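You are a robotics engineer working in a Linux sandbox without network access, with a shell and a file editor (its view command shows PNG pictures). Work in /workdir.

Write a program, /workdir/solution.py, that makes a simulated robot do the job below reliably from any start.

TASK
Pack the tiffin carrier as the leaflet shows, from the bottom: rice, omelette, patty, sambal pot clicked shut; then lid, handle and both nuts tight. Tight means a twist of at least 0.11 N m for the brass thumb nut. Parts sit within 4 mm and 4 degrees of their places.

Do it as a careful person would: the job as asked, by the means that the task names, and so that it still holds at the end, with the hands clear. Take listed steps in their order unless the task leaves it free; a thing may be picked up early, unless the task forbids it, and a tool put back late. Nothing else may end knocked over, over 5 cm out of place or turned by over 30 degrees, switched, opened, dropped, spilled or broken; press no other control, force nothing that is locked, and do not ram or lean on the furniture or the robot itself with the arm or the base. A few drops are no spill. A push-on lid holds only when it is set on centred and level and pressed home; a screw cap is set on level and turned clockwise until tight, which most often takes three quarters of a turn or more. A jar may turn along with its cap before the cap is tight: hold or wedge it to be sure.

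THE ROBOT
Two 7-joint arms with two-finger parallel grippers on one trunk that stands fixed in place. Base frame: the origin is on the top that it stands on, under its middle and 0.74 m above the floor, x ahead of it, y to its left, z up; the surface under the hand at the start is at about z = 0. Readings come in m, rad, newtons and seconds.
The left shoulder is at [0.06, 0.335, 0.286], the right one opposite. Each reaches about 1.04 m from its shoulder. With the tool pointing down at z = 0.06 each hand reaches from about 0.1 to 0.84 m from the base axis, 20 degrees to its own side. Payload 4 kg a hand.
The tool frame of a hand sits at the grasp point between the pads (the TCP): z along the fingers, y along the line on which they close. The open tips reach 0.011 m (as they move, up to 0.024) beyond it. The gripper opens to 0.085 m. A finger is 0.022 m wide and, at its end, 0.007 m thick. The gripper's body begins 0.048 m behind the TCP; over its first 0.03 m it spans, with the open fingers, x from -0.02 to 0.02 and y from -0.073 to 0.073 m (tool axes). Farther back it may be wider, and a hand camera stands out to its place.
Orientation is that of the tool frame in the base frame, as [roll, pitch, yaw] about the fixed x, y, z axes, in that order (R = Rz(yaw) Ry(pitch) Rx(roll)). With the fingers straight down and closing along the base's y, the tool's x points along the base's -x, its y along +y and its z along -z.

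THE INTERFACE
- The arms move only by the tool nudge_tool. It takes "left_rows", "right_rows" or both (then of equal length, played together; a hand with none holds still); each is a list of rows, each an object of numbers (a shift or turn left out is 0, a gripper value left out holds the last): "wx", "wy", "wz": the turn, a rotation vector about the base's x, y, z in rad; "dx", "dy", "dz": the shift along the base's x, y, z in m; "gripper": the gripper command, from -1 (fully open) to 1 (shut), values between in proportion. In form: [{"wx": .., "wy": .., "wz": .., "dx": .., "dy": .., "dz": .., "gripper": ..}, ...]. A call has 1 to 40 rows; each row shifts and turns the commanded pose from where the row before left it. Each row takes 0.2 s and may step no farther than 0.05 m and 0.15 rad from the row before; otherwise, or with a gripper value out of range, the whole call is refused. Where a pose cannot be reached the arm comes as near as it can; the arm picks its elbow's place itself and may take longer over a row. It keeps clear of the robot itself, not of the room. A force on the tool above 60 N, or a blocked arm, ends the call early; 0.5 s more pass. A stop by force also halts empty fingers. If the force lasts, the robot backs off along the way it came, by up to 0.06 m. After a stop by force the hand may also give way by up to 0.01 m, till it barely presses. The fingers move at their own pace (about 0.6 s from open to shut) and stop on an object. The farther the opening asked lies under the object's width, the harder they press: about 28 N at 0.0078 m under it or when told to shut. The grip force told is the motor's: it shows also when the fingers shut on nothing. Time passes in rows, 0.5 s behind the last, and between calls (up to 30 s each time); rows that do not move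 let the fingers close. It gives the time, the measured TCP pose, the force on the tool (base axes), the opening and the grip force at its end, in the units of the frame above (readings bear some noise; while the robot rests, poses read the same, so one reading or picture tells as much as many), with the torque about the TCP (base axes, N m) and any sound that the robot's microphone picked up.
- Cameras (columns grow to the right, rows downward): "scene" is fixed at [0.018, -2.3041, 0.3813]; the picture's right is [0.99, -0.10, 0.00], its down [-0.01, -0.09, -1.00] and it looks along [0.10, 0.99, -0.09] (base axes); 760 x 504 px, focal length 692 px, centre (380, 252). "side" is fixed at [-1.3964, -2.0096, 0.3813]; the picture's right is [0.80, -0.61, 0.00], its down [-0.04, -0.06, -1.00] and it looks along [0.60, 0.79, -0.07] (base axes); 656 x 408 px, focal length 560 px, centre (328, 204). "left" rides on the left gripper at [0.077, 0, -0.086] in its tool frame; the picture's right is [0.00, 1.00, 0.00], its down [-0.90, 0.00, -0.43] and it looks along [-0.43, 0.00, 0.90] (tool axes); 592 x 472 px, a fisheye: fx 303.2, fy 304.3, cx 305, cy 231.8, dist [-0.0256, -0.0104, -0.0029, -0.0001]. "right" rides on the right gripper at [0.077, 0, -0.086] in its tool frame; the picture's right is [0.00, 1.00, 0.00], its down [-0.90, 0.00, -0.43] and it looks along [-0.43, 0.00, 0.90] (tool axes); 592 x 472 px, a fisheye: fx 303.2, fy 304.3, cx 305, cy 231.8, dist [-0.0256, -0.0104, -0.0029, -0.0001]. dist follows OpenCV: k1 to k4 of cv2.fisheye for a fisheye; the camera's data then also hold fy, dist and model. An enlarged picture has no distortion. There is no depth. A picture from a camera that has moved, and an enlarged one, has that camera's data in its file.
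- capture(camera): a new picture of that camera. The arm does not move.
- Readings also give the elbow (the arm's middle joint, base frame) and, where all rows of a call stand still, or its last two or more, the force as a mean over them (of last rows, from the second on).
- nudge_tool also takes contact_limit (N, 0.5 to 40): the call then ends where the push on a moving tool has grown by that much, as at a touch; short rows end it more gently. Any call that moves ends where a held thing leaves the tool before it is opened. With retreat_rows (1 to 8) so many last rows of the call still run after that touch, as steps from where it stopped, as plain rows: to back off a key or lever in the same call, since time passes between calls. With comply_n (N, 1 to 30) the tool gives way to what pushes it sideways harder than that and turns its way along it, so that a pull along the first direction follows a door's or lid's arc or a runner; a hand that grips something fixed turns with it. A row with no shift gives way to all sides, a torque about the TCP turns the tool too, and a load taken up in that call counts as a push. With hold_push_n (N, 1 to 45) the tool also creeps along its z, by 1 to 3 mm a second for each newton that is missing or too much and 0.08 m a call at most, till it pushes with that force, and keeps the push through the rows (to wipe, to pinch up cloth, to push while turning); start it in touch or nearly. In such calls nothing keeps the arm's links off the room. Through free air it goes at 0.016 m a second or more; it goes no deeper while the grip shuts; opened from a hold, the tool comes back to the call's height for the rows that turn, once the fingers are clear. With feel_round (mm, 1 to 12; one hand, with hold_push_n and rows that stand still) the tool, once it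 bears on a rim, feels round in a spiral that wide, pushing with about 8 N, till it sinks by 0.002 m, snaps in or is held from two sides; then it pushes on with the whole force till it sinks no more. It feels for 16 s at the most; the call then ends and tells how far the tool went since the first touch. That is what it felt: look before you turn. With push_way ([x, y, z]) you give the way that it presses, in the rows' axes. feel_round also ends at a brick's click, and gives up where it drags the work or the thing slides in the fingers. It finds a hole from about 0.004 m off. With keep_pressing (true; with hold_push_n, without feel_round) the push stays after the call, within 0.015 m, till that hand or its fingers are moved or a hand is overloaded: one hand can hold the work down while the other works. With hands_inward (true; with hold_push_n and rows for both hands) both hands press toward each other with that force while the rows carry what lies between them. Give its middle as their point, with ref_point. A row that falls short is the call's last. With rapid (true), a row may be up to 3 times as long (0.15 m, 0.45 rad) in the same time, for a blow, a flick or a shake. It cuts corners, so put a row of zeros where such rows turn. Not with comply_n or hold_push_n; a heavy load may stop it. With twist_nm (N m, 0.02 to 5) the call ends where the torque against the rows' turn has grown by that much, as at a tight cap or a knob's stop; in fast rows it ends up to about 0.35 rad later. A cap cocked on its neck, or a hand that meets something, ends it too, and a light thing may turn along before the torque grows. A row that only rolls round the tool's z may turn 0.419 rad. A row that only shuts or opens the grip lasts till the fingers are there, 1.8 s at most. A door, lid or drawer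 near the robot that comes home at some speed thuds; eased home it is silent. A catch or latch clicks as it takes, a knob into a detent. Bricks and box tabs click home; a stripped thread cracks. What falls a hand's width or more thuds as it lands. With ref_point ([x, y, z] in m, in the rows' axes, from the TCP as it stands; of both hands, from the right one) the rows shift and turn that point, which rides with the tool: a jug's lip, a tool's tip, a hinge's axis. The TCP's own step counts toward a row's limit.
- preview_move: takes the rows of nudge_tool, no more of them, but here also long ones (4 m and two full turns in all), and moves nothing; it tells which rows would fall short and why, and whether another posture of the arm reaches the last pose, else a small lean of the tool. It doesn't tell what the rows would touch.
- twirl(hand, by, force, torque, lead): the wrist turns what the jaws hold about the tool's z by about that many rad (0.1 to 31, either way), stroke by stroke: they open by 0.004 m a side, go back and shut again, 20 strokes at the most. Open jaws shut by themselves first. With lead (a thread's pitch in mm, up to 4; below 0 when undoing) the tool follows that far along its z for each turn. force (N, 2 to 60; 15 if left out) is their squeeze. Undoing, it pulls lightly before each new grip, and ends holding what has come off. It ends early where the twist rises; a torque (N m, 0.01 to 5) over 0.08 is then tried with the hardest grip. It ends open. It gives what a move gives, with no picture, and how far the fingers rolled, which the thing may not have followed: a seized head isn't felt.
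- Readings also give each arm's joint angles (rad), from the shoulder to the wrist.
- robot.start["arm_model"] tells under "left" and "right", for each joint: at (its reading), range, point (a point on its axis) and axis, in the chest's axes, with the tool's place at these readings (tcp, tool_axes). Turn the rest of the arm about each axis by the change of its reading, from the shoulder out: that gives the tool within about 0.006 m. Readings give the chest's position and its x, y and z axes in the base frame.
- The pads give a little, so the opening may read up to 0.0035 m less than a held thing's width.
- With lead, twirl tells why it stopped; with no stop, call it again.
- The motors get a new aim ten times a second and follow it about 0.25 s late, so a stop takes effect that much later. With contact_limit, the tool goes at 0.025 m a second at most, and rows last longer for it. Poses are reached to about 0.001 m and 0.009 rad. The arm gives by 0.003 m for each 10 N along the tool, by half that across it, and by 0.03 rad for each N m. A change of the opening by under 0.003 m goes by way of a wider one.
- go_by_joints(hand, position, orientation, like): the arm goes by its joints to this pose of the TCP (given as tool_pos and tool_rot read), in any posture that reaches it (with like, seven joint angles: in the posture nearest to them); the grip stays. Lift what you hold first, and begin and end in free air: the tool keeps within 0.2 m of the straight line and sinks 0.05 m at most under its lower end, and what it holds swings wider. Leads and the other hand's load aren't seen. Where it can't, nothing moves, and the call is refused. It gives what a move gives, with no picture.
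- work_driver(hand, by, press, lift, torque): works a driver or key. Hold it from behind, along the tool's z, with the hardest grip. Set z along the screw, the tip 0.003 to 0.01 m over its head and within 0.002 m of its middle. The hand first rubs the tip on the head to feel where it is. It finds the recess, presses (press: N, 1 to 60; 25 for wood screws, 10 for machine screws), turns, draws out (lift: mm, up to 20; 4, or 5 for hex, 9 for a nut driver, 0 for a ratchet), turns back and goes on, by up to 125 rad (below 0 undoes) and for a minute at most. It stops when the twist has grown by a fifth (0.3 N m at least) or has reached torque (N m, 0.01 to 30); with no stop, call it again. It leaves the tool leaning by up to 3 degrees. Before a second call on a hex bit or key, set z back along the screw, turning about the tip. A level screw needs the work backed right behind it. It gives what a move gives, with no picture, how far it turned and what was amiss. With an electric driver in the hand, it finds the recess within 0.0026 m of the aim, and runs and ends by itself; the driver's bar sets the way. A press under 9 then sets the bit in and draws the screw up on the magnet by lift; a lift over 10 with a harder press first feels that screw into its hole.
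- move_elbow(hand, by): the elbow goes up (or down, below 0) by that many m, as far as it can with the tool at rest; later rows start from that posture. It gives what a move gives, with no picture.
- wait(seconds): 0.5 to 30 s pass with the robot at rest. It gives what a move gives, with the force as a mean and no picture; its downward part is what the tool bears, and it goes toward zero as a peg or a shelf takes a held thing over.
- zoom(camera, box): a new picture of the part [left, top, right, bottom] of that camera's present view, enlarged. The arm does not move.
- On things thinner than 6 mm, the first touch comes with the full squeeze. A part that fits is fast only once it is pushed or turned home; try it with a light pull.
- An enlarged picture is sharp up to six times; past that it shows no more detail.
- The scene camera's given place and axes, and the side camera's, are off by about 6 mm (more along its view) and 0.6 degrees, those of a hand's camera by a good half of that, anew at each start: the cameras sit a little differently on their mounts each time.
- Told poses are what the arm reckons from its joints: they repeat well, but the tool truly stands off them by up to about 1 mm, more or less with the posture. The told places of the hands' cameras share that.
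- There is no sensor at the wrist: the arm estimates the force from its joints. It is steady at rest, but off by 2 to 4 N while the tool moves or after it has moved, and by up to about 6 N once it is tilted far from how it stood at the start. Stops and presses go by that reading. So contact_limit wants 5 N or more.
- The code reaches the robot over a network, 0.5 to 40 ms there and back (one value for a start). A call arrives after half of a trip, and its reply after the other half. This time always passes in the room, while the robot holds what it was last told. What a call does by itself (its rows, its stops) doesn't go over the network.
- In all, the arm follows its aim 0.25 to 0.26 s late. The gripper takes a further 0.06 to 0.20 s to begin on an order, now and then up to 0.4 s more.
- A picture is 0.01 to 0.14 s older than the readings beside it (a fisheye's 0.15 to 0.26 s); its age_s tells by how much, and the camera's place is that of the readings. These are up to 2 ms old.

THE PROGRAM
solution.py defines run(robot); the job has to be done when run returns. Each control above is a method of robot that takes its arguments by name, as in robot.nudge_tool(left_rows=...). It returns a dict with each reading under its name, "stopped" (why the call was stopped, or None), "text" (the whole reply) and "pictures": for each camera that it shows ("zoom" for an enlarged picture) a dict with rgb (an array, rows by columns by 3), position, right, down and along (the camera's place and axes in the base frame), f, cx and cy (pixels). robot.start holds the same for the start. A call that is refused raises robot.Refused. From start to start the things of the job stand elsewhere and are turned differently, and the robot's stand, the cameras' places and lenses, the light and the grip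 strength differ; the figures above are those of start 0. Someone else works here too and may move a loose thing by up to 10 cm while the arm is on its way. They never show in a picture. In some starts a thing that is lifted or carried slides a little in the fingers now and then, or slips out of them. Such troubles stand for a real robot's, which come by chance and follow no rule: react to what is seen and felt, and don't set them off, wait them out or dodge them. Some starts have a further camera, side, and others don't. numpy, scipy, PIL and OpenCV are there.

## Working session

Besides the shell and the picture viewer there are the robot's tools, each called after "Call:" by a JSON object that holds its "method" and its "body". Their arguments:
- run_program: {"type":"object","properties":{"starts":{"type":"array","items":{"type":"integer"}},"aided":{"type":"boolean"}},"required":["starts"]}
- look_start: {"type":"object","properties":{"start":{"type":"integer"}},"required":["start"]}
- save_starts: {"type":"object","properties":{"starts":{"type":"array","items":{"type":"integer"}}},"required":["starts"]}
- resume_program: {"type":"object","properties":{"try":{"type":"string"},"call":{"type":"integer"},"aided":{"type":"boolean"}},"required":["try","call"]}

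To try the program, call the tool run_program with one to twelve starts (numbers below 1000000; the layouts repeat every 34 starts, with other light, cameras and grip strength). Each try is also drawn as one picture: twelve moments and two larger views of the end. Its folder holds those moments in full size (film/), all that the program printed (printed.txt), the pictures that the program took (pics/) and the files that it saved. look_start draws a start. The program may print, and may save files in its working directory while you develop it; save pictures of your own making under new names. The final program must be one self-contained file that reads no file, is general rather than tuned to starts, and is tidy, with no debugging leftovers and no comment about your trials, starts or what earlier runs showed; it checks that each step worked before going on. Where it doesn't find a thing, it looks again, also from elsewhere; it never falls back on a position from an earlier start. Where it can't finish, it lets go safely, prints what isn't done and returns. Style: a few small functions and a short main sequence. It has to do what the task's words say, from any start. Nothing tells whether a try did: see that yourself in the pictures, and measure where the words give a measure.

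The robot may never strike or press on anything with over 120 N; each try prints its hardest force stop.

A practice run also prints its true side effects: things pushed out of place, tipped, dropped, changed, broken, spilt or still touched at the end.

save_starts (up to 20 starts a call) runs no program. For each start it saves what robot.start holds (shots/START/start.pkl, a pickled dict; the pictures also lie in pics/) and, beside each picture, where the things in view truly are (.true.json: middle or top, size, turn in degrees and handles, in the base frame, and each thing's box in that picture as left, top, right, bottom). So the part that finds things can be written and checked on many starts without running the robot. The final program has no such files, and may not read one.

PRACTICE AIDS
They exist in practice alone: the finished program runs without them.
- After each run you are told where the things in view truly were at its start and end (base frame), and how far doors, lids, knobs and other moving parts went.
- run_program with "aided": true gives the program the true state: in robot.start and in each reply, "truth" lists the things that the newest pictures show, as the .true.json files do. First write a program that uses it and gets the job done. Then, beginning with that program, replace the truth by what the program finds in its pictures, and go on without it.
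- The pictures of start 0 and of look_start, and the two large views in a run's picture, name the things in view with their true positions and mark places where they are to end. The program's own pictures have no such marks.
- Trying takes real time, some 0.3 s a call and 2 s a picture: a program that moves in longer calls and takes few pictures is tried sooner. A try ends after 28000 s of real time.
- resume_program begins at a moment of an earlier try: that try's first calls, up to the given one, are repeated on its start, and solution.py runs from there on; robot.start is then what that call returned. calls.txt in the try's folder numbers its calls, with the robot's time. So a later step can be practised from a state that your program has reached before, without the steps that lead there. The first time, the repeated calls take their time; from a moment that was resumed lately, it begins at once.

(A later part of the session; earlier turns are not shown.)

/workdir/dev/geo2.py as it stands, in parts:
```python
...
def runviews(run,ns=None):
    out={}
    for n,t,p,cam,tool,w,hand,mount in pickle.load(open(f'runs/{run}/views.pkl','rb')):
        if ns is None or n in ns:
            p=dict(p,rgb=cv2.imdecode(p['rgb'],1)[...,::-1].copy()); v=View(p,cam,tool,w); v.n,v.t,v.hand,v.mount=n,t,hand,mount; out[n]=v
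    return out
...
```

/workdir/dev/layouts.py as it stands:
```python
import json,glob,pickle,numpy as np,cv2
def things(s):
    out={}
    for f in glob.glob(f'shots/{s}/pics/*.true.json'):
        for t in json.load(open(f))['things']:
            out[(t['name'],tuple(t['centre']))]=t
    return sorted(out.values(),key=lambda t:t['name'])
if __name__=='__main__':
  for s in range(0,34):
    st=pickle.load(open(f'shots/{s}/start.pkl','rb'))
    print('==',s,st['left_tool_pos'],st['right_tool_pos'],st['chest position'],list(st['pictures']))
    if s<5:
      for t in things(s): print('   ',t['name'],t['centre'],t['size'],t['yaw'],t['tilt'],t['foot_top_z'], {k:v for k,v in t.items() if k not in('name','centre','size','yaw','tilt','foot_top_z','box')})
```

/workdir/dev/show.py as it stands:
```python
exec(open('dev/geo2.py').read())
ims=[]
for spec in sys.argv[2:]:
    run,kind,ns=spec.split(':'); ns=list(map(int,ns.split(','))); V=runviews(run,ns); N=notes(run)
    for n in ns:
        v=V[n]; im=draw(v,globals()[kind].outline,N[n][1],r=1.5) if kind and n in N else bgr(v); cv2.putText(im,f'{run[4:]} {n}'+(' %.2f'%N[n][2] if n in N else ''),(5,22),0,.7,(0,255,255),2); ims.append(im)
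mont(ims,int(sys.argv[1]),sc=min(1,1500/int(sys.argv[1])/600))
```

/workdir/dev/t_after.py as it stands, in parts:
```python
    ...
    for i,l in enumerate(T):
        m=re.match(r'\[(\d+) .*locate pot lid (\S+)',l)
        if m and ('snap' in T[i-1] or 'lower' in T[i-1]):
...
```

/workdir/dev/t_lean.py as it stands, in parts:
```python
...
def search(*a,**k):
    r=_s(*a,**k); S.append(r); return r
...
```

```bash
cd /workdir; grep -H DROP runs/025*/out.txt | sed 's/runs.025_//; s/.out.txt//' | cut -c1-70; sed -n '/^\[191 /,/^\[282 /p' runs/025_start32/out.txt | cut -c1-170; grep -h "  locate \(rice\|omelette\|patty\) " runs/0{13,21,22,25}*/out.txt | sed 's/.*locate //' | awk '{print $1,$2}' | sort -k2 -n | head -40 | tr '\n' ';'
```

```text
start1:[130 261s] DROP rice u 0.16 [260.4  64.6 329.9]
start1:[424 800s] DROP tin u 0.45 [211.8 100.4 330.2]
start11:[368 679s] DROP patty u 0.83 [ 271.3 -200.3  330.4]
start14:[545 976s] DROP sambal pot u 0.99 [285.9 147.6 330.1]
start14:[624 1108s] DROP pot lid u 0.37 [280.4  -2.9 329.9]
start14:[901 1570s] DROP nut u 0.70 [254.6   4.  330.2]
start17:[41 82s] DROP tin u 0.53 [340.9 -78.1 330. ]
start17:[148 290s] DROP rice u 0.12 [255.8 -82.4 329.6]
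start17:[528 911s] DROP sambal pot u 0.84 [ 300.4 -242.2  330.4]
start2:[107 222s] DROP rice u 0.82 [348.2 159.3 329.7]
start2:[473 838s] DROP pot lid u 0.14 [ 358.1 -178.3  330.4]
start2:[644 1117s] DROP nut u 0.19 [ 75.6 -94.  329.9]
start20:[428 671s] DROP patty u 0.95 [202.4  62.  330.2]
start20:[592 947s] DROP pot lid u 0.49 [ 335.7 -191.3  330. ]
start20:[709 1138s] DROP handle u 0.12 [352.4 -32.1 330.9]
start23:[417 751s] DROP sambal pot u 0.91 [246.5  27.3 328.9]
start27:[154 307s] DROP rice u 0.97 [343.1 222.2 330.3]
start27:[286 526s] DROP omelette u 0.83 [348.1 252.8 330.4]
start27:[716 1305s] DROP handle u 0.41 [351.9 265.7 329.4]
start29:[198 354s] DROP omelette u 0.37 [285.2 327.3 329.6]
start29:[440 758s] DROP sambal pot u 0.97 [214.1  50.  330.3]
start29:[596 1022s] DROP handle u 0.04 [425.9  76.4 330.2]
start32:[174 336s] DROP rice u 0.93 [ 273.1 -138.6  330.2]
start32:[452 785s] DROP tin u 0.09 [385.3  62.1 330.2]
start32:[928 1642s] DROP pot lid u 0.01 [ 226.5 -580.8  329.3]
start4:[367 653s] DROP patty u 0.40 [ 362.4 -254.9  329.8]
start4:[618 1088s] DROP pot lid u 0.15 [ 364.4 -133.2  330.1]
start4:[772 1333s] DROP handle u 0.19 [376.7  33.8 330.2]
start6:[161 294s] DROP rice u 0.84 [322.8  78.  329.9]
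start6:[332 644s] DROP tin u 0.62 [304.2 160.  330.2]
start6:[437 843s] DROP omelette u 0.84 [310.2  51.1 330.1]
[191 376s]   locate rice 0.68 at [ 273.33 -136.45   17.22] tilt 0.4 | err [1.23 0.56] foot 17 tilt 0 moved 1.8
[195 383s]   squeeze w 56.0 g 4.8
[201 389s]   hold 0.69 [-0.22  0.05 -0.33 -0.   -0.   -0.  ] at [ 273.3  -139.04  306.78] tilt 0.4 | err [ 0.21 -0.05] foot 307 tilt 0 g 4.2
[204 392s]   locate tin 0.78 at [ 272.26 -138.58   12.94] tilt 0.5 | err [0.46 0.34] foot 13 tilt 0 dyaw -0.2 moved 0.8
[206 393s]   hold 0.69 [-0.03  0.03  0.04 -0.   -0.   -0.  ] at [ 272.72 -138.4   254.82] tilt 0.1 | err [0.76 0.6 ] foot 254 tilt 1 g 3.9
[209 404s]   hold 0.81 [ 2.52 -0.02 -1.81  0.    0.   -0.  ] at [ 270.77 -137.42   27.  ] tilt 0.4 | err [-2.33  1.58] foot 29 tilt 0 g 3.7
[212 408s]   lower 1.4 F [0.5, 0.7, 0.4] off [-0.08  0.48] 
[216 411s]   locate rice 0.65 at [ 274.73 -139.51   17.1 ] tilt 0.3 | err [0.65 0.46] foot 17 tilt 0 moved 2.9
[216 411s]  plan rice left lean 0 
[219 414s]   locate rice 0.68 at [ 274.62 -139.54   17.17] tilt 0.4 | err [0.51 0.43] foot 17 tilt 0 moved 0.1
[225 425s]   squeeze w 56.0 g 4.3
[231 431s]   hold 0.64 [ 0.47 -0.02 -0.49 -0.    0.    0.  ] at [ 271.9  -138.65  306.12] tilt 0.2 | err [0.9  0.28] foot 306 tilt 1 g 3.7
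[234 434s]   locate tin 0.78 at [ 273.01 -139.24   12.77] tilt 0.2 | err [ 1.11 -0.25] foot 13 tilt 0 dyaw -0.2 moved 1.0
[236 435s]   hold 0.66 [ 0.09  0.03 -0.12 -0.   -0.   -0.  ] at [ 272.04 -138.16  254.5 ] tilt 0.6 | err [ 0.89 -0.14] foot 254 tilt 0 g 3.8
[242 449s]   hold 0.80 [ 2.61  0.03 -1.91 -0.    0.   -0.  ] at [ 270.21 -137.49   27.5 ] tilt 0.1 | err [-1.78  1.53] foot 29 tilt 1 g 4.5
[245 452s]   lower 0.9 F [0.4, -1.0, 1.1] off [-0.2   0.31] 
[249 456s]   locate rice 0.68 at [ 275.46 -140.35   17.09] tilt 0.2 | err [1.45 0.71] foot 17 tilt 0 moved 3.0
[249 456s]  plan rice left lean 0 
[252 458s]   locate rice 0.65 at [ 275.44 -140.29   17.23] tilt 0.2 | err [1.41 0.77] foot 17 tilt 0 moved 0.1
[256 465s]   squeeze w 56.0 g 3.6
[262 472s]   hold 0.67 [ 0.35  0.08 -0.26 -0.   -0.   -0.  ] at [ 272.78 -138.95  307.05] tilt 0.1 | err [0.76 0.09] foot 307 tilt 0 g 3.9
[265 474s]   locate tin 0.80 at [ 272.55 -139.05   13.11] tilt 0.1 | err [ 0.6  -0.03] foot 13 tilt 0 dyaw -0.1 moved 0.5
[267 476s]   hold 0.70 [ 0.05  0.07 -0.05 -0.   -0.    0.  ] at [ 271.88 -139.44  254.4 ] tilt 0.2 | err [0.88 0.5 ] foot 254 tilt 0 g 3.6
[273 489s]   hold 0.81 [ 2.48 -0.05 -1.84  0.    0.    0.  ] at [ 269.95 -138.26   27.26] tilt 0.2 | err [-2.05  1.8 ] foot 29 tilt 0 g 3.2
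[278 494s]   lower 1.5 F [0.6, -1.8, 0.5] off [ 0.28 -0.38] 
[282 498s]   locate rice 0.67 at [ 275.47 -140.34   17.15] tilt 0.3 | err [1.45 0.6 ] foot 17 tilt 0 moved 2.9
rice 0.41;rice 0.41;rice 0.41;rice 0.41;rice 0.42;rice 0.42;rice 0.42;rice 0.42;rice 0.42;rice 0.42;rice 0.43;rice 0.44;rice 0.44;rice 0.45;rice 0.45;rice 0.45;omelette 0.46;omelette 0.46;rice 0.46;rice 0.46;rice 0.47;rice 0.47;omelette 0.48;rice 0.48;omelette 0.49;omelette 0.50;rice 0.51;rice 0.54;rice 0.55;rice 0.55;rice 0.56;rice 0.56;rice 0.57;rice 0.58;rice 0.59;patty 0.60;rice 0.60;rice 0.61;rice 0.61;omelette 0.62;
```

```bash
cd /workdir; python dev/show.py 3 025_start32:RICE:204,207,209,210,211,216 2>&1 | tail -1; python - <<'E'
exec(open('dev/geo2.py').read())
V=runviews('025_start32'); print([n for n in V if 190<n<290])
E
```

```text
KeyError: 207
[191, 201, 204, 206, 209, 216, 219, 231, 234, 236, 242, 249, 252, 262, 265, 267, 273, 282]
```

```bash
cd /workdir; python dev/show.py 2 025_start32:RICE:206,209,236,242; grep -H "  locate \(rice\|omelette\|patty\) 0.[45]" runs/0{13,16,20,21,22,25}*/out.txt | sed 's/runs.//; s/.out.txt//; s/locate//; s/tilt [0-9.]* |//' | sort -k4 -n | awk '{$2="";print}' | cut -c1-120 | sort -k3,3n | head -70; echo; grep -h "  hold " runs/0{13,21,25}*/out.txt | python3 -c "
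import sys,re,numpy as np
R=[]
for l in sys.stdin:
    m=re.search(r'hold (\S+) \[(.*?)\] at \[(.*?)\]',l); d=np.array(m[2].split(),float); z=float(m[3].split()[2])
    if not abs(d[3:]).max() and z<120: R.append((z,float(m[1]),*d[:3]))
R=np.array(R); print(len(R)); print(R[np.hypot(R[:,2],R[:,4])>1.2].round(1).tolist())"
```

```text
016_start11:[731  patty 0.40 at [ 263.92 -294.38 7.94] err [ 0.93 -0.34] foot 8 tilt 0 moved 0.2
016_start1:[90  rice 0.41 at [191.54 598.97 7.87] err [ 0.59 -0.03] foot 8 tilt 0 moved 1.8
016_start21:[173  omelette 0.41 at [210.4 432.32 8. ] err [-0.6 -0.66] foot 8 tilt 0 moved 1.5
016_start25:[178  rice 0.41 at [191.34 266.28 8.03] err [ 0.33 -0.69] foot 8 tilt 0 moved 0.5
016_start4:[370  omelette 0.41 at [159.57 528.66 -0.32] err [-0.47 -0.37] foot 0 tilt 0 moved 0.5
016_start6:[295  omelette 0.41 at [334.07 529.69 -0.24] err [ 0.06 -0.34] foot 0 tilt 0 moved 1.4
025_start17:[155  rice 0.41 at [ 269.92 -186.24 16.86] err [ 16.88 -111.18] foot 8 tilt 0 moved 25.3
025_start32:[90  rice 0.41 at [ 295.12 -148.37 17.01] err [ -50.91 -110.38] foot 8 tilt 180 moved 24.1
025_start6:[168  rice 0.41 at [332.01 12.71 16.93] err [ 52.94 -156.29] foot 8 tilt 180 moved 26.4
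025_start6:[95  rice 0.41 at [332.05 12.77 16.93] err [ 106.98 -379.22] foot 8 tilt 0 moved 26.4
013_start41:[314  rice 0.42 at [153.37 -61.89 16.85] tilt 0.4 moved 6.0
013_start41:[325  rice 0.42 at [154.04 -67.98 16.83] tilt 0.4 moved 6.1
013_start41:[415  rice 0.42 at [167.76 -62.64 16.91] tilt 0.5 moved 9.5
016_start11:[377  omelette 0.42 at [417.13 110.39 7.9 ] err [0.11 0.41] foot 8 tilt 0 moved 0.2
016_start11:[691  patty 0.42 at [ 259.53 -513.66 8.08] err [-0.46 0.35] foot 8 tilt 0 moved 1.3
016_start11:[71  rice 0.42 at [ 69.46 191.88 -0.02] err [ 0.47 -0.15] foot 0 tilt 0 moved 1.6
016_start19:[133  rice 0.42 at [419.22 511.07 -0.06] err [0.27 0.11] foot 0 tilt 0 moved 2.0
016_start25:[464  patty 0.42 at [ 161.73 -200.36 4.72] err [1.84 0.64] foot -3 tilt 12 moved 1.9
016_start27:[250  omelette 0.42 at [354.42 560.8 7.7 ] err [-0.62 -0.22] foot 8 tilt 0 moved 0.6
016_start32:[281  omelette 0.42 at [ 71.12 216.98 -0.16] err [0.11 1. ] foot 0 tilt 0 moved 0.7
016_start32:[306  omelette 0.42 at [368.5 42.82 8.11] err [-0.49 -0.19] foot 8 tilt 0 moved 1.0
016_start4:[177  rice 0.42 at [421.53 538.42 -0.15] err [-0.45 -0.59] foot 0 tilt 0 moved 0.9
016_start6:[495  patty 0.42 at [138.15 129.93 -0.02] err [ 0.14 -0.07] foot 0 tilt 0 moved 0.7
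020_start2:[441  omelette 0.42 at [246.68 -40.07 12.53] err [-3.33 -0.07] foot 10 tilt 27 moved 11.8
025_start1:[137  rice 0.42 at [260.48 240.67 16.88] err [ 1.41 177.76] foot 8 tilt 0 moved 29.3
025_start27:[92  rice 0.42 at [359.29 191.43 16.79] err [ 253.36 -312.56] foot 0 tilt 0 moved 23.5
025_start32:[139  rice 0.42 at [ 295.54 -154.71 17. ] err [ 23.52 -169.71] foot 8 tilt 0 moved 27.7
013_start41:[169  rice 0.43 at [352.54 224.96 7.98] tilt 0.1 moved 10.8
016_start14:[276  patty 0.43 at [ 279.68 -468.21 0.21] err [ 0.66 -0.19] foot 0 tilt 0 moved 1.7
016_start21:[93  rice 0.43 at [555.42 335.08 -0.15] err [-0.55 0.06] foot 0 tilt 0 moved 1.1
016_start6:[338  omelette 0.43 at [359.14 362.17 7.87] err [0.12 0.17] foot 8 tilt 180 moved 1.2
020_start25:[539  patty 0.43 at [ 142.52 -192.79 19.42] err [ 55.29 -48.79] foot 0 tilt 0 moved 19.8
016_start11:[351  omelette 0.44 at [229.23 338.56 -0.31] err [0.19 0.57] foot 0 tilt 0 moved 1.1
016_start21:[195  omelette 0.44 at [456.12 213.74 7.93] err [-0.9 0.73] foot 8 tilt 0 moved 0.6
016_start27:[94  rice 0.44 at [119.17 694.3 -0.2 ] err [ 0.12 -0.7 ] foot 0 tilt 0 moved 0.4
016_start8:[283  omelette 0.44 at [420.14 131.77 7.85] err [ 0.12 -0.22] foot 8 tilt 0 moved 0.5
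025_start14:[103  rice 0.44 at [289.1 98.92 16.89] err [ 96.93 -345.06] foot 8 tilt 0 moved 22.0
025_start17:[194  rice 0.44 at [ 258.62 -225.81 16.85] err [ 2.56 -148.77] foot 8 tilt 0 moved 24.3
013_start41:[232  rice 0.45 at [157.51 -57.65 16.9 ] tilt 0.6 moved 5.5
013_start41:[263  rice 0.45 at [157.54 -56.83 16.87] tilt 0.3 moved 5.6
016_start16:[110  rice 0.45 at [110.89 209.26 0.21] err [-0.11 0.21] foot 0 tilt 0 moved 2.3
016_start16:[298  omelette 0.45 at [317.56 230.51 7.78] err [0.54 0.52] foot 8 tilt 0 moved 0.8
016_start16:[480  patty 0.45 at [ 370.37 -705.38 0.08] err [ 0.38 -0.39] foot 0 tilt 0 moved 3.3
016_start21:[315  patty 0.45 at [ 360.08 -369.17 7.91] err [ 0.09 -0.15] foot 8 tilt 0 moved 0.6
016_start4:[392  omelette 0.45 at [439.35 271.01 7.9 ] err [-0.66 0.02] foot 8 tilt 0 moved 0.7
016_start8:[108  rice 0.45 at [374.2 388.04 7.9 ] err [0.2 0.05] foot 8 tilt 0 moved 0.6
016_start8:[147  rice 0.45 at [345.41 295.09 8.14] err [0.4 0.12] foot 8 tilt 0 moved 0.8
025_start2:[114  rice 0.45 at [358.59 61.28 16.92] err [ 67.61 -187.7 ] foot 8 tilt 0 moved 25.6
013_start41:[198  rice 0.46 at [158.23 -57.23 16.87] tilt 0.6 moved 4.4
013_start41:[266  rice 0.46 at [157.68 -56.2 16.81] tilt 0.3 moved 0.6
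016_start25:[140  rice 0.46 at [162.04 267.4 4.88] err [-0.8 0.47] foot -2 tilt 11 moved 1.4
016_start32:[627  patty 0.46 at [ 172.05 -209.94 8.24] err [1.05 0.05] foot 8 tilt 0 moved 2.2
016_start4:[232  rice 0.46 at [422.44 539.04 -0.04] err [-0.56 -0.01] foot 0 tilt 0 moved 1.3
016_start4:[288  rice 0.46 at [389.81 411.02 8.09] err [-0.19 0.01] foot 8 tilt 0 moved 0.7
016_start8:[183  rice 0.46 at [251.1 -4.49 16.94] err [-0.02 -0.52] foot 17 tilt 0 moved 0.4
025_start27:[318  omelette 0.46 at [347.41 286.89 29.19] err [-6.33 -2.79] foot 8 tilt 180 moved 11.0
025_start27:[408  omelette 0.46 at [361.82 287.28 29.32] err [ 7. -2.47] foot 8 tilt 180 moved 11.8
013_start41:[201  rice 0.47 at [158.15 -57.39 16.86] tilt 0.6 moved 0.2
013_start41:[235  rice 0.47 at [157.72 -57.5 16.89] tilt 0.6 moved 0.3
016_start16:[140  rice 0.47 at [120.29 92.21 0.21] err [0.31 0.19] foot 0 tilt 0 moved 0.7
016_start16:[338  omelette 0.47 at [320.01 3.35 8.02] err [1. 0.36] foot 8 tilt 0 moved 1.4
016_start25:[262  rice 0.47 at [191. 267.44 8.06] err [-0.01 -0.58] foot 8 tilt 0 moved 1.4
016_start27:[210  omelette 0.47 at [352.97 644.65 7.65] err [-1.05 -0.39] foot 8 tilt 0 moved 1.5
016_start4:[99  rice 0.47 at [375.89 513.42 -0.12] err [-0.07 -0.57] foot 0 tilt 0 moved 1.2
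016_start6:[101  rice 0.47 at [456.49 509.19 -0.02] err [0.52 0.19] foot 0 tilt 0 moved 1.1
013_start48:[130  rice 0.48 at [288.55 124.95 16.98] tilt 0.3 moved 1.2
016_start14:[200  omelette 0.48 at [328.93 455.54 8.01] err [-0.07 -0.46] foot 8 tilt 0 moved 0.3
016_start14:[406  patty 0.48 at [340.39 -24.03 8.03] err [-0.6 0.95] foot 8 tilt 0 moved 0.5
016_start1:[126  rice 0.48 at [256.91 31.01 8.15] err [-0.12 -0.01] foot 8 tilt 0 moved 1.1
016_start25:[219  rice 0.48 at [190.91 267.25 8.07] err [-0.09 0.23] foot 8 tilt 0 moved 0.9

76
[[33.2, 0.7, -6.7, -0.0, 4.9], [26.8, 0.7, 2.2, -0.0, -1.6], [25.8, 0.8, 3.1, -0.0, -2.3], [26.6, 0.8, 3.7, -0.1, -2.8], [26.2, 0.8, 3.7, 0.0, -3.1], [26.3, 0.8, 3.6, -0.0, -3.0], [27.7, 0.7, 2.4, 0.0, -1.7], [26.3, 0.8, 3.1, 0.0, -2.3], [27.3, 0.8, 2.6, 0.0, -1.7], [25.1, 0.7, 5.2, -0.0, -3.9], [27.8, 0.8, 2.4, 0.0, -1.6], [25.0, 0.7, 4.6, 0.1, -3.4], [25.8, 0.7, 3.1, 0.0, -2.3], [26.3, 0.8, 3.5, -0.1, -2.8], [26.5, 0.8, 3.5, 0.0, -2.7], [26.8, 0.7, 3.2, -0.0, -2.5], [26.4, 0.7, 3.4, -0.0, -2.6], [27.5, 0.7, 2.7, -0.0, -2.1], [27.0, 0.8, 2.5, -0.0, -1.8], [27.5, 0.8, 2.6, 0.0, -1.9], [27.3, 0.8, 2.5, -0.0, -1.8], [27.2, 0.8, 2.6, -0.1, -2.0], [27.2, 0.8, 2.5, -0.0, -1.8], [26.5, 0.8, 2.4, -0.0, -1.8], [27.0, 0.8, 1.8, 0.0, -1.2]]
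```

View /workdir/dev/a.png

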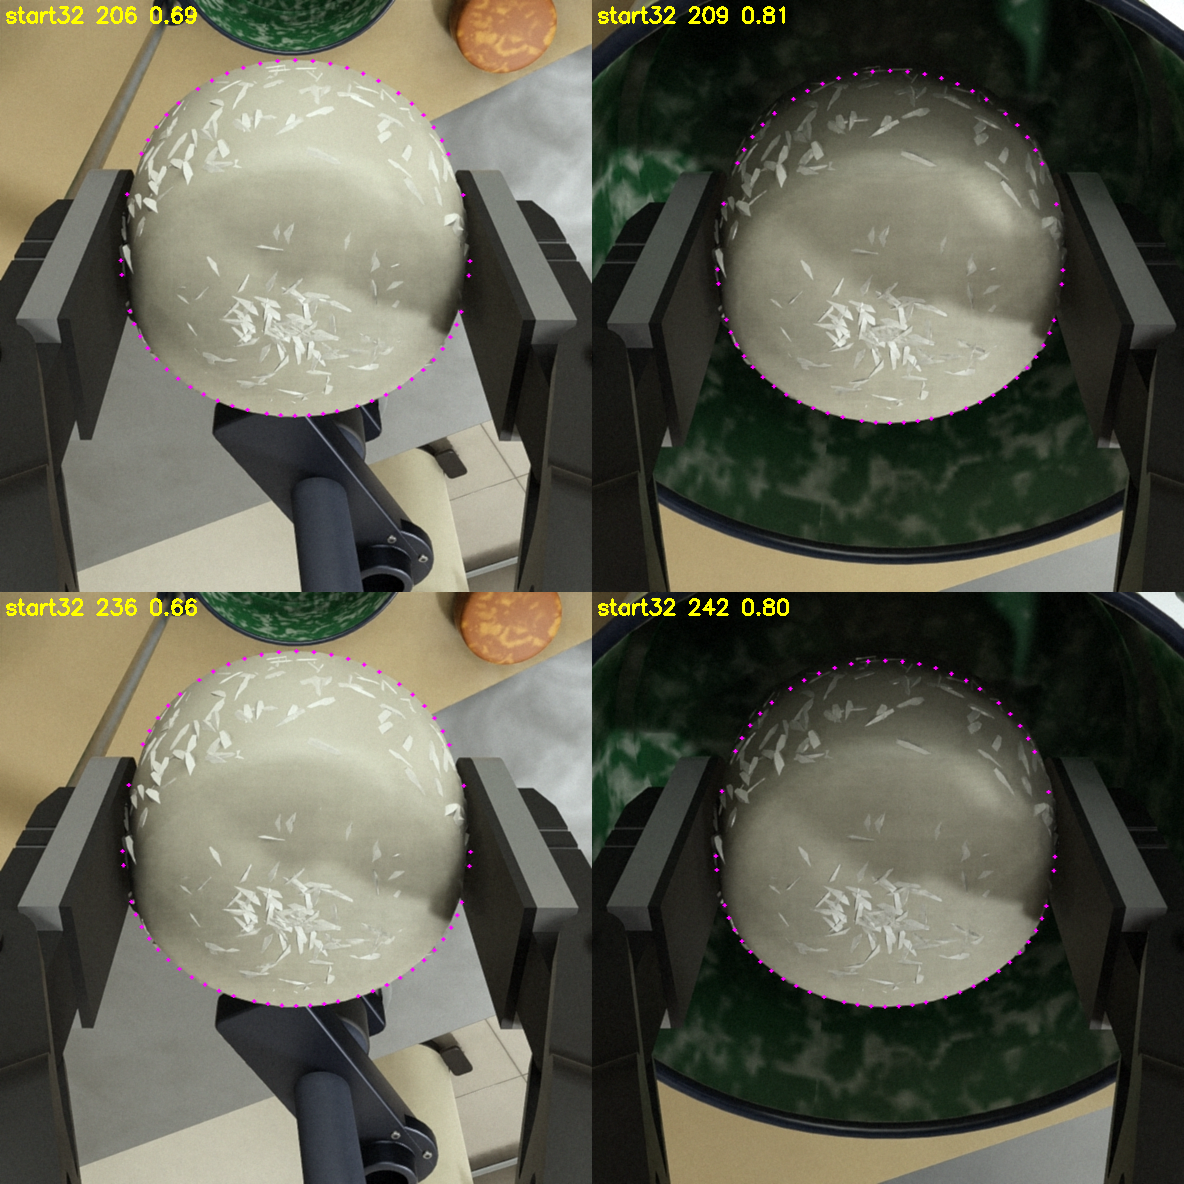

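```bash
cd /workdir; wc -l src/*; cat src/50_parts.py src/60_scene.py
```

```text
  103 src/10_geom.py
   32 src/20_hand.py
  225 src/30_view.py
  156 src/40_arm.py
  189 src/50_parts.py
  278 src/60_scene.py
  211 src/70_plan.py
  141 src/75_handle.py
  337 src/80_job.py
 1672 total


# ---------------------------------------------------------------- the parts (mm; origin: middle of the foot)

ROD_X, ROD_TOP, TIN_INSIDE, TIN_FLOOR, LOOP_SPAN = 66.0, 222.0, 49.5, 4.5, 65.5


def tin_outline(eye):
    rows = [tube(circle(53.6, 44.9, 60, bulge=1.22)), corner(eye, circle(51.3, 5.4, 72, bulge=2.8), -90, 0)]
    for x in (ROD_X, -ROD_X):
        top, foot = circle(8.9, 37.7, 32, x), circle(8.9, 32.9, 32, x)
        hole_top, hole_foot = circle(4.5, 37.7, 32, x), circle(4.5, 34.1, 32, x)
        ring = np.vstack([top[~facing(eye, top, -10)], foot[facing(eye, foot, -10)]])
        ear = [ring[abs(ring[:, 0]) > 61], hole_top[facing(eye, hole_top, -20)], hole_foot[~facing(eye, hole_foot, 20)]]
        rows.append(not_behind(eye, np.vstack(ear), 55, 0, 46))
    return np.vstack(rows)


def lid_outline(eye):
    outer, inner, foot = circle(26.9, 23, 36), circle(24.2, 23, 36), circle(26.9, 11.7, 36)
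    return np.vstack([not_behind(eye, tube(circle(54.5, 6.1, 60, bulge=1.1)), 27, 10, 23),
                      outer[~facing(eye, outer, 0)], inner[facing(eye, inner, 0)], foot[facing(eye, foot, 0)]])


def rice_outline(eye):
    profile = np.array([(27.8, 0), (28.7, 3), (28.6, 11), (27, 20), (25.1, 25), (21.5, 28), (8, 30.5)])
    slopes = np.r_[-90, np.degrees(np.arctan2(-np.diff(profile[:, 0]), np.diff(profile[:, 1]))), 90]
    return np.vstack([corner(eye, circle(radius, z, 60, bulge=0.01 * (z > 0)), below, above)
                      for (radius, z), below, above in zip(profile, slopes, slopes[1:])])


def pot_outline(eye):
    ends = [circle(20.5, 22.7, 36), circle(17.4, 23.2, 36)] if eye[2] > 0 else [circle(22, 0, 36)]
    return np.vstack([not_behind(eye, drum(eye, 24, 1.5, 16.4), 20.3, 17.5, 23), *ends])


def pot_lid_outline(eye):
    if eye[2] > 0:
        return drum(eye, 24, 0, 11, 0.8)
    rim, floor = circle(20.9, 1, 48), circle(20.9, 7.5, 48)
    return np.vstack([drum(eye, 24.1, 0, 10), rim[facing(eye, rim, 0)], floor[~facing(eye, floor, 0)]])


def nut_outline(eye):
    rows = [drum(eye, 12.7, 4.5, 16), not_behind(eye, drum(eye, 7.7, 0.5, 4.5), 12.7, 4.5, 16)]
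    return np.vstack(rows + [circle(3.7, 16, 16)] * int(eye[2] > 40) + [circle(3.1, 0.8, 24)] * int(eye[2] < -40))


def handle_outline(eye):
    rows = [tube(line((-18, 0, 46.3), (18, 0, 46.3), 6, bulge=2.9))]
    for side in (1, -1):
        if abs(eye[1]) > 1.5 * eye[2]:
            y = np.copysign(11.85, eye[1])
            rows += [line((-76, y, 6 + side * 5.7), (76, y, 6 + side * 5.7), 20),
                     line((side * 79.75, y, 2), (side * 79.75, y, 10), 8),
                     tube(line((side * 30, 0, 18), (side * 30, 0, 36), 6, bulge=2.9))]
            continue
        rows += [line((-76, side * 11.85, 11.5), (76, side * 11.85, 11.5), 40),
                 line((side * 79.75, -10, 11.5), (side * 79.75, 10, 11.5), 10)]
        if eye[2] > 0.9 * abs(eye[0] - side * ROD_X):
            rows.append(circle(4.4, 12, 12, side * ROD_X))
    return np.vstack(rows)


def tip_outline(eye):
    """The threaded end of a rod, with the origin at its very top."""
    return np.vstack([circle(2, 0, 24), corner(eye, circle(2.95, -1.5, 24, bulge=0.01), 0, 45), flanks(eye, 3, -12, -2, 8)])


def frame_outline(eye):
    rods = [flanks(eye, 2.7, 30, ROD_TOP, 16, x) for x in (ROD_X, -ROD_X)]
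    lugs = [line((side * 60, y, 6), (side * 75, y, 6), 5) for side in (1, -1) for y in (10.5, -10.5)]
    return np.vstack([circle(56, 9, 48), *rods, *lugs])


def hue(centre, width, strength):
    """A test of how much colours (lightness, red over green, green over blue) are of a hue."""
    def likeness(colours):
        angle = np.degrees(np.arctan2(colours[..., 2], colours[..., 1]))
        vivid = np.clip(2 * np.hypot(colours[..., 1], colours[..., 2]) / strength - 1, 0, 1)
        return vivid * np.exp(-0.5 * ((angle - centre) / width) ** 2)
    return likeness


def white(colours):
    return 0.7 * colours[..., 0] - 0.42 * np.hypot(colours[..., 1], colours[..., 2])


def grey(colours):
    return np.clip(1.2 - 1.5 * np.hypot(colours[..., 1], colours[..., 2]), 0, 1)


def rings(*sizes, x=0.0):
    """Surface points on circles of (radius, height)."""
    return np.vstack([circle(radius, z, int(radius / 1.5) + 4, x)[:, :3] for radius, z in sizes]) * MM


def at_rods(*sizes):
    return np.vstack([rings(*sizes, x=x) for x in (ROD_X, -ROD_X)])


@dataclass(frozen=True, eq=False)
class Kind:
    name: str
    radius: float
    height: float
    outline: Callable
    likeness: Callable
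    cloud: np.ndarray
    span: float = 0.0       # width between the pads
    tips: float = 0.0       # height of the fingertips over the foot
    length: float = 0.0     # half the straight stretch of a long part
    holes: float = None     # height at which the rods enter it
    proof: float = 0.4      # share of its outline that a close look has to bear out
    is_round: bool = True
    is_soft: bool = False

    @property
    def flip(self):
        """Turns a pose of the part upside down where it stands."""
        return shift(z=self.height * MM) @ turn(x=np.pi)


def food(name, radius, height, likeness, span):
    return Kind(name, radius, height, lambda eye: drum(eye, radius, 0, height, 3), likeness,
                rings((radius, 0), (radius, height)), span, 3, is_soft=True)


GREEN, YELLOW = hue(147, 35, 0.8), hue(82, 12, 1.9)
FRAME = Kind("frame", 56, ROD_TOP, frame_outline, grey,
             np.vstack([rings((56, 0), (56, 9)), at_rods(*[(3, z) for z in range(2, 223, 20)])]), is_round=False)
TIN = Kind("tin", 55, 46, tin_outline, GREEN,
           np.vstack([rings((50, 0), (55, 23), (55, 45), (51.5, 45)), at_rods((9, 38))]), 3.6, 20,
           holes=34, is_round=False)
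LID = Kind("lid", 55.5, 23, lid_outline, GREEN, rings((54, 0), (55.5, 7), (27, 23)), 53.8, 14, proof=0.55)
HANDLE = Kind("handle", 12, 49, handle_outline, hue(38, 12, 1.2),
              np.vstack([lattice((80, 12, 0), 4) + UP * z for z in (0, 0.012)] + [lattice((30, 0, 0), 5) + UP * 0.049]),
              24, 3, length=68, holes=0, proof=0.32, is_round=False)
RICE = replace(food("rice", 28.2, 31, white, 56.5), outline=rice_outline)
OMELETTE = food("omelette", 27.9, 16.7, YELLOW, 55.7)
PATTY = food("patty", 25.85, 20.7, hue(54, 10, 1.6), 51.7)
POT = Kind("sambal pot", 24, 24, pot_outline, hue(18, 14, 1.7), rings((24, 0), (24, 17), (20.5, 24)), 48, 6)
POT_LID = Kind("pot lid", 24, 11, pot_lid_outline, white, rings((24, 0), (24, 11)), 48, 2.5, proof=0.5)
NUT = Kind("nut", 12.7, 16, nut_outline, YELLOW, rings((7.5, 0), (12.7, 4.5), (12.7, 16)), 25.3, 4, holes=0)
FILLINGS = (RICE, OMELETTE, PATTY, POT, POT_LID)
SMALL = (*FILLINGS, NUT)
TWO_FACED = (RICE, POT, POT_LID, NUT)       # small parts whose underside differs from their top

# The parts from the bottom up, each with its seat: along the line of the rods, and over the frame's foot.
ORDER = [(TIN, 0, 4.5), (RICE, 0, 9), (TIN, 0, 46.5), (OMELETTE, 0, 51), (TIN, 0, 88.5), (PATTY, 0, 93), (TIN, 0, 130.5),
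         (POT, 0, 135), (POT_LID, 0, 152), (LID, 0, 173), (HANDLE, 0, 196), (NUT, ROD_X, 215), (NUT, -ROD_X, 215)]


def either_way_up(kind, places):
    return places + [place @ kind.flip for place in places if kind in TWO_FACED and not is_on_edge(place)]


def down_the_thread(place):
    """The heights at which a nut may be, from just set on to tight."""
    return [shift(z=-depth) @ place for depth in (0, 0.003, 0.006)]


def hung_up(place):
    """The ways in which a tin may hang on the rods, with one side on the rim below."""
    return [place @ shift(z=0.0375) @ turn(*0.12 * turn(z=angle)[:3, 0]) @ shift(z=-0.035)
            for angle in np.arange(8) * np.pi / 4]


@dataclass(eq=False)
class Part:
    kind: Kind
    place: np.ndarray

    @property
    def middle(self):
        return apply(self.place, UP * self.kind.height * MM / 2)

    @property
    def cloud(self):
        return apply(self.place, self.kind.cloud)

    @property
    def size(self):
        return np.linalg.norm(self.cloud - self.middle, axis=1).max()

    @property
    def span(self):
        """The width between the pads in m; a handle that lies on its side is taken by its loop."""
        return (LOOP_SPAN if self.kind is HANDLE and is_on_edge(self.place) else self.kind.span) * MM


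# ---------------------------------------------------------------- the worktop seen from above

CELL, CHART_LEVEL = 0.0025, 0.02
GRID = np.stack(np.meshgrid(np.arange(-0.1, 0.8, CELL), np.arange(-1.0, 1.0, CELL), 0.0, indexing="ij"), -1)[:, :, 0]
BOARD_TOP, BOARD_HALF, WORKTOP_HALF = 0.008, np.array([0.16, 0.45]), np.array([0.385, 0.635])
POSTS = [rings(*[(55, z) for z in range(0, 361, 30)]) + (x, y, 0) for x, y in ((0.06, 0.335), (0.06, -0.335), (0, 0))]
LEAFLET = np.linspace((-0.0965, 0, 0), (0.056, 0, 0.265), 25)[:, None] + lattice((0, 210, 0), 15)


def from_above(view, height):
    """The view redrawn on a level plane: log colours, and where they are seen."""
    points = GRID + UP * height
    return view.colours(points), view.shows(points)


def board_outline(eye):
    x, y = BOARD_HALF / MM
    return np.vstack([edge for side in (1, -1) for edge in (
        line((side * x, -y, 8), (side * x, y, 8), 60), line((-x, side * y, 8), (x, side * y, 8), 30))])


def leaflet_outline(eye):
    sides = [line((-96.5, y, 2), (55, y, 264), 20) for y in (-210, 210)]
    return np.vstack([line((-96.5, -210, 2), (-96.5, 210, 2), 40), *sides])


def find_board(views):
    """The beige board is warmer in colour than the worktop round it."""
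    def band(margin):
        offsets = np.abs(np.mgrid[-70:71, -186:187].transpose(1, 2, 0)) * CELL
        return np.all(offsets < BOARD_HALF + margin, axis=-1).astype(np.float32)

    response = 0
    for view in views:
        colours, seen = from_above(view, BOARD_TOP)
        warmth = colours[..., 0] - colours[..., 2]
        warmth = np.clip(warmth, *np.percentile(warmth[seen], (20, 70)))
        warmth = np.where(seen, (warmth - warmth[seen].mean()) / warmth[seen].std(), 0).astype(np.float32)
        response += cv2.filter2D(warmth, -1, 2 * band(0) - band(0.014) - band(-0.014), borderType=cv2.BORDER_CONSTANT)
    middle = pose(GRID[peak(response)])
    return best(fit(views, board_outline, middle @ turn(z=angle), (15, 15, 0, 0, 0, 3), (12, 8, 5, 4, 3))
                for angle in (-0.04, 0, 0.04))[0]


def find_leaflet(views, board):
    guesses = [board @ shift(0.29) @ turn(z=angle) for angle in (-0.04, 0, 0.04)]
    return search(views, leaflet_outline, guesses, lattice((20, 120, 0), 5), (10, 10, 0, 0, 0, 3), (6, 5, 4, 3), 4)[0]


def chart(views, board, screens):
    """The views joined into one map of lightness and two tints, scaled by the worktop's and the board's colours."""
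    local = np.abs(apply(inverse(board), GRID)[..., :2])
    on_board, on_worktop = np.all(local < BOARD_HALF, axis=-1), np.all(local < WORKTOP_HALF - 0.01, axis=-1)
    total = weights = 0
    for view in views:
        colours, seen = from_above(view, CHART_LEVEL)
        seen = (seen & on_worktop).astype(np.uint8)
        for points in screens:
            stretch = (view.eye[2] - CHART_LEVEL) / np.maximum(view.eye[2] - points[:, 2:], 0.03)
            cells = (view.eye + (points - view.eye) * stretch - GRID[0, 0])[:, 1::-1] / CELL
            cv2.fillConvexPoly(seen, cv2.convexHull(cells.astype(np.int32)), 0)
        if min(seen[on_board].sum(), seen[~on_board].sum()) < 300:
            continue
        colours -= np.median(colours[(seen > 0) & ~on_board], axis=0)
        beige = np.median(colours[(seen > 0) & on_board], axis=0)
        steepness = view.eye[2] / np.linalg.norm(GRID - view.eye, axis=-1)
        weight = np.minimum(cv2.distanceTransform(seen, cv2.DIST_L2, 3) / 10, 1) ** 2 * steepness ** 20
        total += weight[..., None] * (colours - beige[1]) / max(beige[0] - beige[2], 0.1)
        weights += weight
    if np.isscalar(weights):
        return np.full(GRID.shape, np.nan)
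    return total / np.where(weights > 0, weights, np.nan)[..., None] @ np.array([[0, 1, 0], [1, -1, 1], [0, 0, -1]])


def blobs(colours, kind):
    """For each cell of a chart, how much it is like the middle of such a part, and the part's heading."""
    likeness = np.nan_to_num(kind.likeness(colours)).astype(np.float32)
    x, y = np.mgrid[-40:41, -40:41] * CELL / MM
    headings, sectors = (np.arange(12) * np.pi / 12, 2) if kind.length else ([0.0], 6)
    responses = []
    for angle in headings:
        along, across = x * np.cos(angle) + y * np.sin(angle), y * np.cos(angle) - x * np.sin(angle)
        outside = np.hypot(along - np.clip(along, -kind.length, kind.length), across) - kind.radius
        sector = np.arctan2(across, along) % (2 * np.pi) // (2 * np.pi / sectors)
        steps = []
        for index in range(sectors):
            inner, outer = ((sector == index) & (abs(outside - middle) < 5) for middle in (-7, 8))
            steps.append(cv2.filter2D(likeness, -1, inner / inner.sum() - outer / outer.sum()))
        responses.append(np.mean(steps, axis=0) / 2 + np.min(steps, axis=0) / 2)
    return np.max(responses, axis=0), np.take(headings, np.argmax(responses, axis=0))


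class Scene:
    """What is known of the worktop and of the things on it."""

    def __init__(self, board):
        self.board, self.leaflet = board, None
        self.frame, self.loose, self.stack = None, [], []
        self.mishaps, self.misses = [], []      # tool poses where a step failed; parts that were not where they seemed

    @property
    def to_pack(self):
        return [kind for kind, _, _ in ORDER[len(self.stack):]]

    @property
    def seat(self):
        """Where the next part belongs; a filling goes in the middle of what it rests on."""
        kind, x, z = ORDER[len(self.stack)]
        middle = self.stack[-1].place[:2, 3] if kind in FILLINGS else (x * MM, 0)
        return self.frame.place @ shift(*middle, z * MM)

    def landings(self):
        """The ways in which the next part may have come to lie on the carrier."""
        kind, seat = self.to_pack[0], self.seat
        if kind is NUT:
            return down_the_thread(seat)
        return [seat, *hung_up(seat)] if kind is TIN else either_way_up(kind, [seat])

    def is_on_carrier(self, part):
        return gap(part.place, self.frame.place) < 0.075

    def is_in_top_tin(self, filling):
        return gap(filling.place, self.seat) < (TIN_INSIDE - filling.kind.radius) * MM

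    def tin_round(self, part):
        """The loose tin that a part has fallen into, or None."""
        tins = (tin for tin in self.loose if tin.kind is TIN and gap(tin.place, part.place) < 0.04)
        return next(tins, None) if part.kind in SMALL else None

    def is_hemmed_in(self, part):
        return self.is_on_carrier(part) or self.tin_round(part) is not None

    def note(self, parts):
        """Takes over the parts found on the worktop; one that is within a tin lies on its floor."""
        self.frame = next((part for part in parts if part.kind is FRAME), self.frame)
        self.loose = [part for part in parts if part.kind is not FRAME]
        for part in self.loose:
            if tin := self.tin_round(part):
                part.place = tin.place @ shift(*apply(inverse(tin.place), part.middle)[:2], TIN_FLOOR * MM)

    def add_to_stack(self, part):
        self.loose.remove(part)
        place = at_height(upright(part.place), self.seat[2, 3])
        self.stack.append(Part(part.kind, inverse(self.frame.place) @ place))
        self.mishaps, self.misses = [], []

    def take_from_stack(self):
        top = self.stack.pop()
        self.loose.append(Part(top.kind, self.frame.place @ top.place))
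        return self.loose[-1]

    def ground(self, points, margin=0.0):
        local = np.abs(apply(inverse(self.board), points)[..., :2])
        return BOARD_TOP * np.all(local < BOARD_HALF + margin, axis=-1)

    def berth(self, side):
        """Where the hand of this side waits while the other one works."""
        spot = apply(self.board, (0, side * 0.485, 0.38))
        return spot if side > 0 else np.minimum(spot, (1, -0.62, 1))

    def fixtures(self):
        return [apply(self.leaflet, LEAFLET.reshape(-1, 3)), *POSTS]

    def carrier(self):
        return np.vstack([self.frame.cloud] + [apply(self.frame.place, part.cloud) for part in self.stack])

    def lying(self, kind, middle, yaw, tilt=0.0, toward=UP):
        """The pose of a part that rests on the ground, tilted toward a level direction."""
        axis = tilt * np.cross(UP, toward)
        place = pose(middle) @ turn(*axis) @ turn(z=yaw) @ shift(z=-kind.height * MM / 2)
        points = apply(place, kind.cloud)
        return shift(z=np.max(self.ground(points, -MM) - points[:, 2])) @ place

    def resting(self, kind, middle, yaw, doubt=0.0):
        """The ways in which a part may rest here: flat, or tipped over the board's edge."""
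        local = apply(inverse(self.board), middle)[:2]
        beyond = np.abs(local) - BOARD_HALF
        outward = np.sign(local) * (np.maximum(beyond, 0) if beyond.max() > 0 else beyond == beyond.max())
        outward = self.board[:3, :2] @ unit(outward)
        overhang = np.linalg.norm(np.maximum(beyond, 0)) + min(beyond.max(), 0)
        foot = kind.cloud[kind.cloud[:, 2] == 0]
        extent = np.max(foot @ turn(z=yaw)[:3, :3].T @ outward)
        places = []
        for over in sorted({overhang - doubt, overhang, overhang + doubt}, key=lambda value: abs(value - overhang)):
            tilt = np.arctan2(BOARD_TOP, over + extent) if 0 < over < extent else 0.0
            places.append(self.lying(kind, middle + (over - overhang) * outward, yaw, tilt, outward))
        return places

    def postures(self, part):
        """The ways in which a part may lie near the place where it was seen."""
        kind, places, is_loose = part.kind, [], not self.is_hemmed_in(part)
        for place in self.resting(kind, part.middle, heading(part.place), 0.003) * is_loose + [part.place]:
            if all(abs(lean(place) - lean(other)) > 0.02 for other in places):
                places.append(place)
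        return [place @ turn(z=angle) for place in either_way_up(kind, places) for angle in np.arange(-2, 3) * 0.035
                if angle == 0 or not kind.is_round]

    def leanings(self, part):
        """The ways in which a part may lean on something, or stand on its edge, near the place where it was seen."""
        kind, yaw = part.kind, heading(part.place)
        if self.is_hemmed_in(part) and (kind in SMALL or part.place[2, 3] > 0.03):
            return []
        places = [self.lying(kind, part.middle, yaw, tilt, turn(z=angle)[:3, 0]) for angle in np.arange(18) * np.pi / 9
                  for tilt in ((0.4, 0.85, np.pi / 2) if kind in SMALL else (0.17, 0.35))]
        if kind is HANDLE:
            places += [self.lying(kind, part.middle, yaw) @ shift(along, side * 0.006, 0.012) @ turn(x=side * np.pi / 2)
                       for side in (1, -1) for along in (-0.012, 0, 0.012)]
        return either_way_up(kind, places)

    def rod_tips(self):
        """The rod that the next seat lies on, or else both."""
        offset = ORDER[len(self.stack)][1]
        return apply(self.frame.place, [(x * MM, 0, ROD_TOP * MM) for x in ([offset] if offset else [ROD_X, -ROD_X])])

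    def follow(self, expected, seen):
        """Moves the frame so that one or two of its points come to where they were seen."""
        before, after = ((tips[-1] - tips[0])[:2] @ (1, 1j) for tips in (expected, seen))
        angle = np.angle(after / before) if len(seen) > 1 else 0.0
        self.frame.place = (shift(*np.mean(seen, axis=0)[:2]) @ turn(z=angle)
                            @ shift(*-np.mean(expected, axis=0)[:2]) @ self.frame.place)

    def recognise(self, kind, views, middle, yaw):
        """Fits a part's outline to wide views near a spot."""
        yaws = [yaw] if kind.is_round else yaw + (np.arange(-2, 3) if kind.length else np.arange(36)) * np.pi / 36
        guesses = [self.resting(kind, middle, angle)[0] for angle in yaws]
        views = sorted(views, key=lambda view: np.linalg.norm(view.eye - middle))[:2]
        span = 8 + kind.radius / 5
        return search(views, kind.outline, guesses, lattice((span, span, 0), 2.5),
                      (6, 6, 1, 1, 1, 0 if kind.is_round else 4), (3, 2.5, 2.5), tries=3)

    def find_carrier(self, views):
        """Finds the packed frame again, by its rods and the uppermost wide part."""
        top = [part for part in self.stack if part.kind in (TIN, LID, HANDLE)][-1]
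        level = top.place[2, 3] / MM

        def outline(eye):
            rods = [flanks(eye, 2.7, min(level + top.kind.height, ROD_TOP - 20), ROD_TOP, 16, x) for x in (ROD_X, -ROD_X)]
            return np.vstack([top.kind.outline(eye - UP * level) + (0, 0, level, 0, 0, 0, 0), *rods])

        views = sorted(views, key=lambda view: gap(view.camera, self.frame.place))[:2]
        if fit(views, outline, self.frame.place, (2, 2, 0, 0, 0, 1), (3, 2.5, 2))[1] > 0.4:
            return self.frame.place
        place, score = search(views, outline, [self.frame.place @ turn(z=0.07 * step) for step in range(-8, 9)],
                              lattice((110, 110, 0), 3), (6, 6, 0, 0, 0, 4), (3, 2.5, 2), tries=10)
        return place if score > 0.4 else self.frame.place

    def candidates(self, kinds, responses):
        """Pairs of a kind and a cell of the chart where it may be; the next parts may also lie in a tin."""
        free, in_tins, cells = np.ones(GRID.shape[:2], bool), np.zeros(GRID.shape[:2], bool), []
        for kind in kinds + [kind for kind in kinds if kind.likeness is white]:
            response, headings = responses[kind]
            cell = peak(response * free)
            if response[cell] > 0.2:
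                cells.append(cell)
                local = apply(inverse(pose(GRID[cell]) @ turn(z=headings[cell])), GRID) / MM
                distance = np.hypot(np.maximum(abs(local[..., 0]) - kind.length, 0), local[..., 1])
                free &= distance > kind.radius + 11
                in_tins |= (distance < 38) & (kind.likeness is GREEN)
        pairs = [(kind, cell) for kind in responses for cell in cells]
        pairs += [(kind, peak(responses[kind][0] * in_tins)) for kind in self.to_pack[:2] if kind in SMALL]
        return [(kind, cell) for kind, cell in pairs if responses[kind][0][cell] > 0.2]

    def find(self, kinds, views):
        """The parts of these kinds (the bigger ones first) that the views show."""
        colours = chart(views, self.board, self.fixtures() + ([self.carrier()] if self.stack else []))
        responses = {kind: blobs(colours, kind) for kind in set(kinds)}
        for miss in self.misses:
            if miss.kind in responses:
                responses[miss.kind][0][np.linalg.norm((GRID - miss.middle)[..., :2], axis=-1) < 0.02] -= 0.15
        fits = {(kind, cell): self.recognise(kind, views, GRID[cell], responses[kind][1][cell])
                for kind, cell in self.candidates(kinds, responses)}
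        cells = sorted({cell for _, cell in fits})
        merits = np.array([[min(responses[kind][0][cell], 0.6) + fits[kind, cell][1] if (kind, cell) in fits else 0
                            for cell in cells] for kind in kinds])
        return [Part(kinds[row], fits[kinds[row], cells[column]][0])
                for row, column in zip(*linear_sum_assignment(merits, maximize=True)) if merits[row, column] > 0.5]
```

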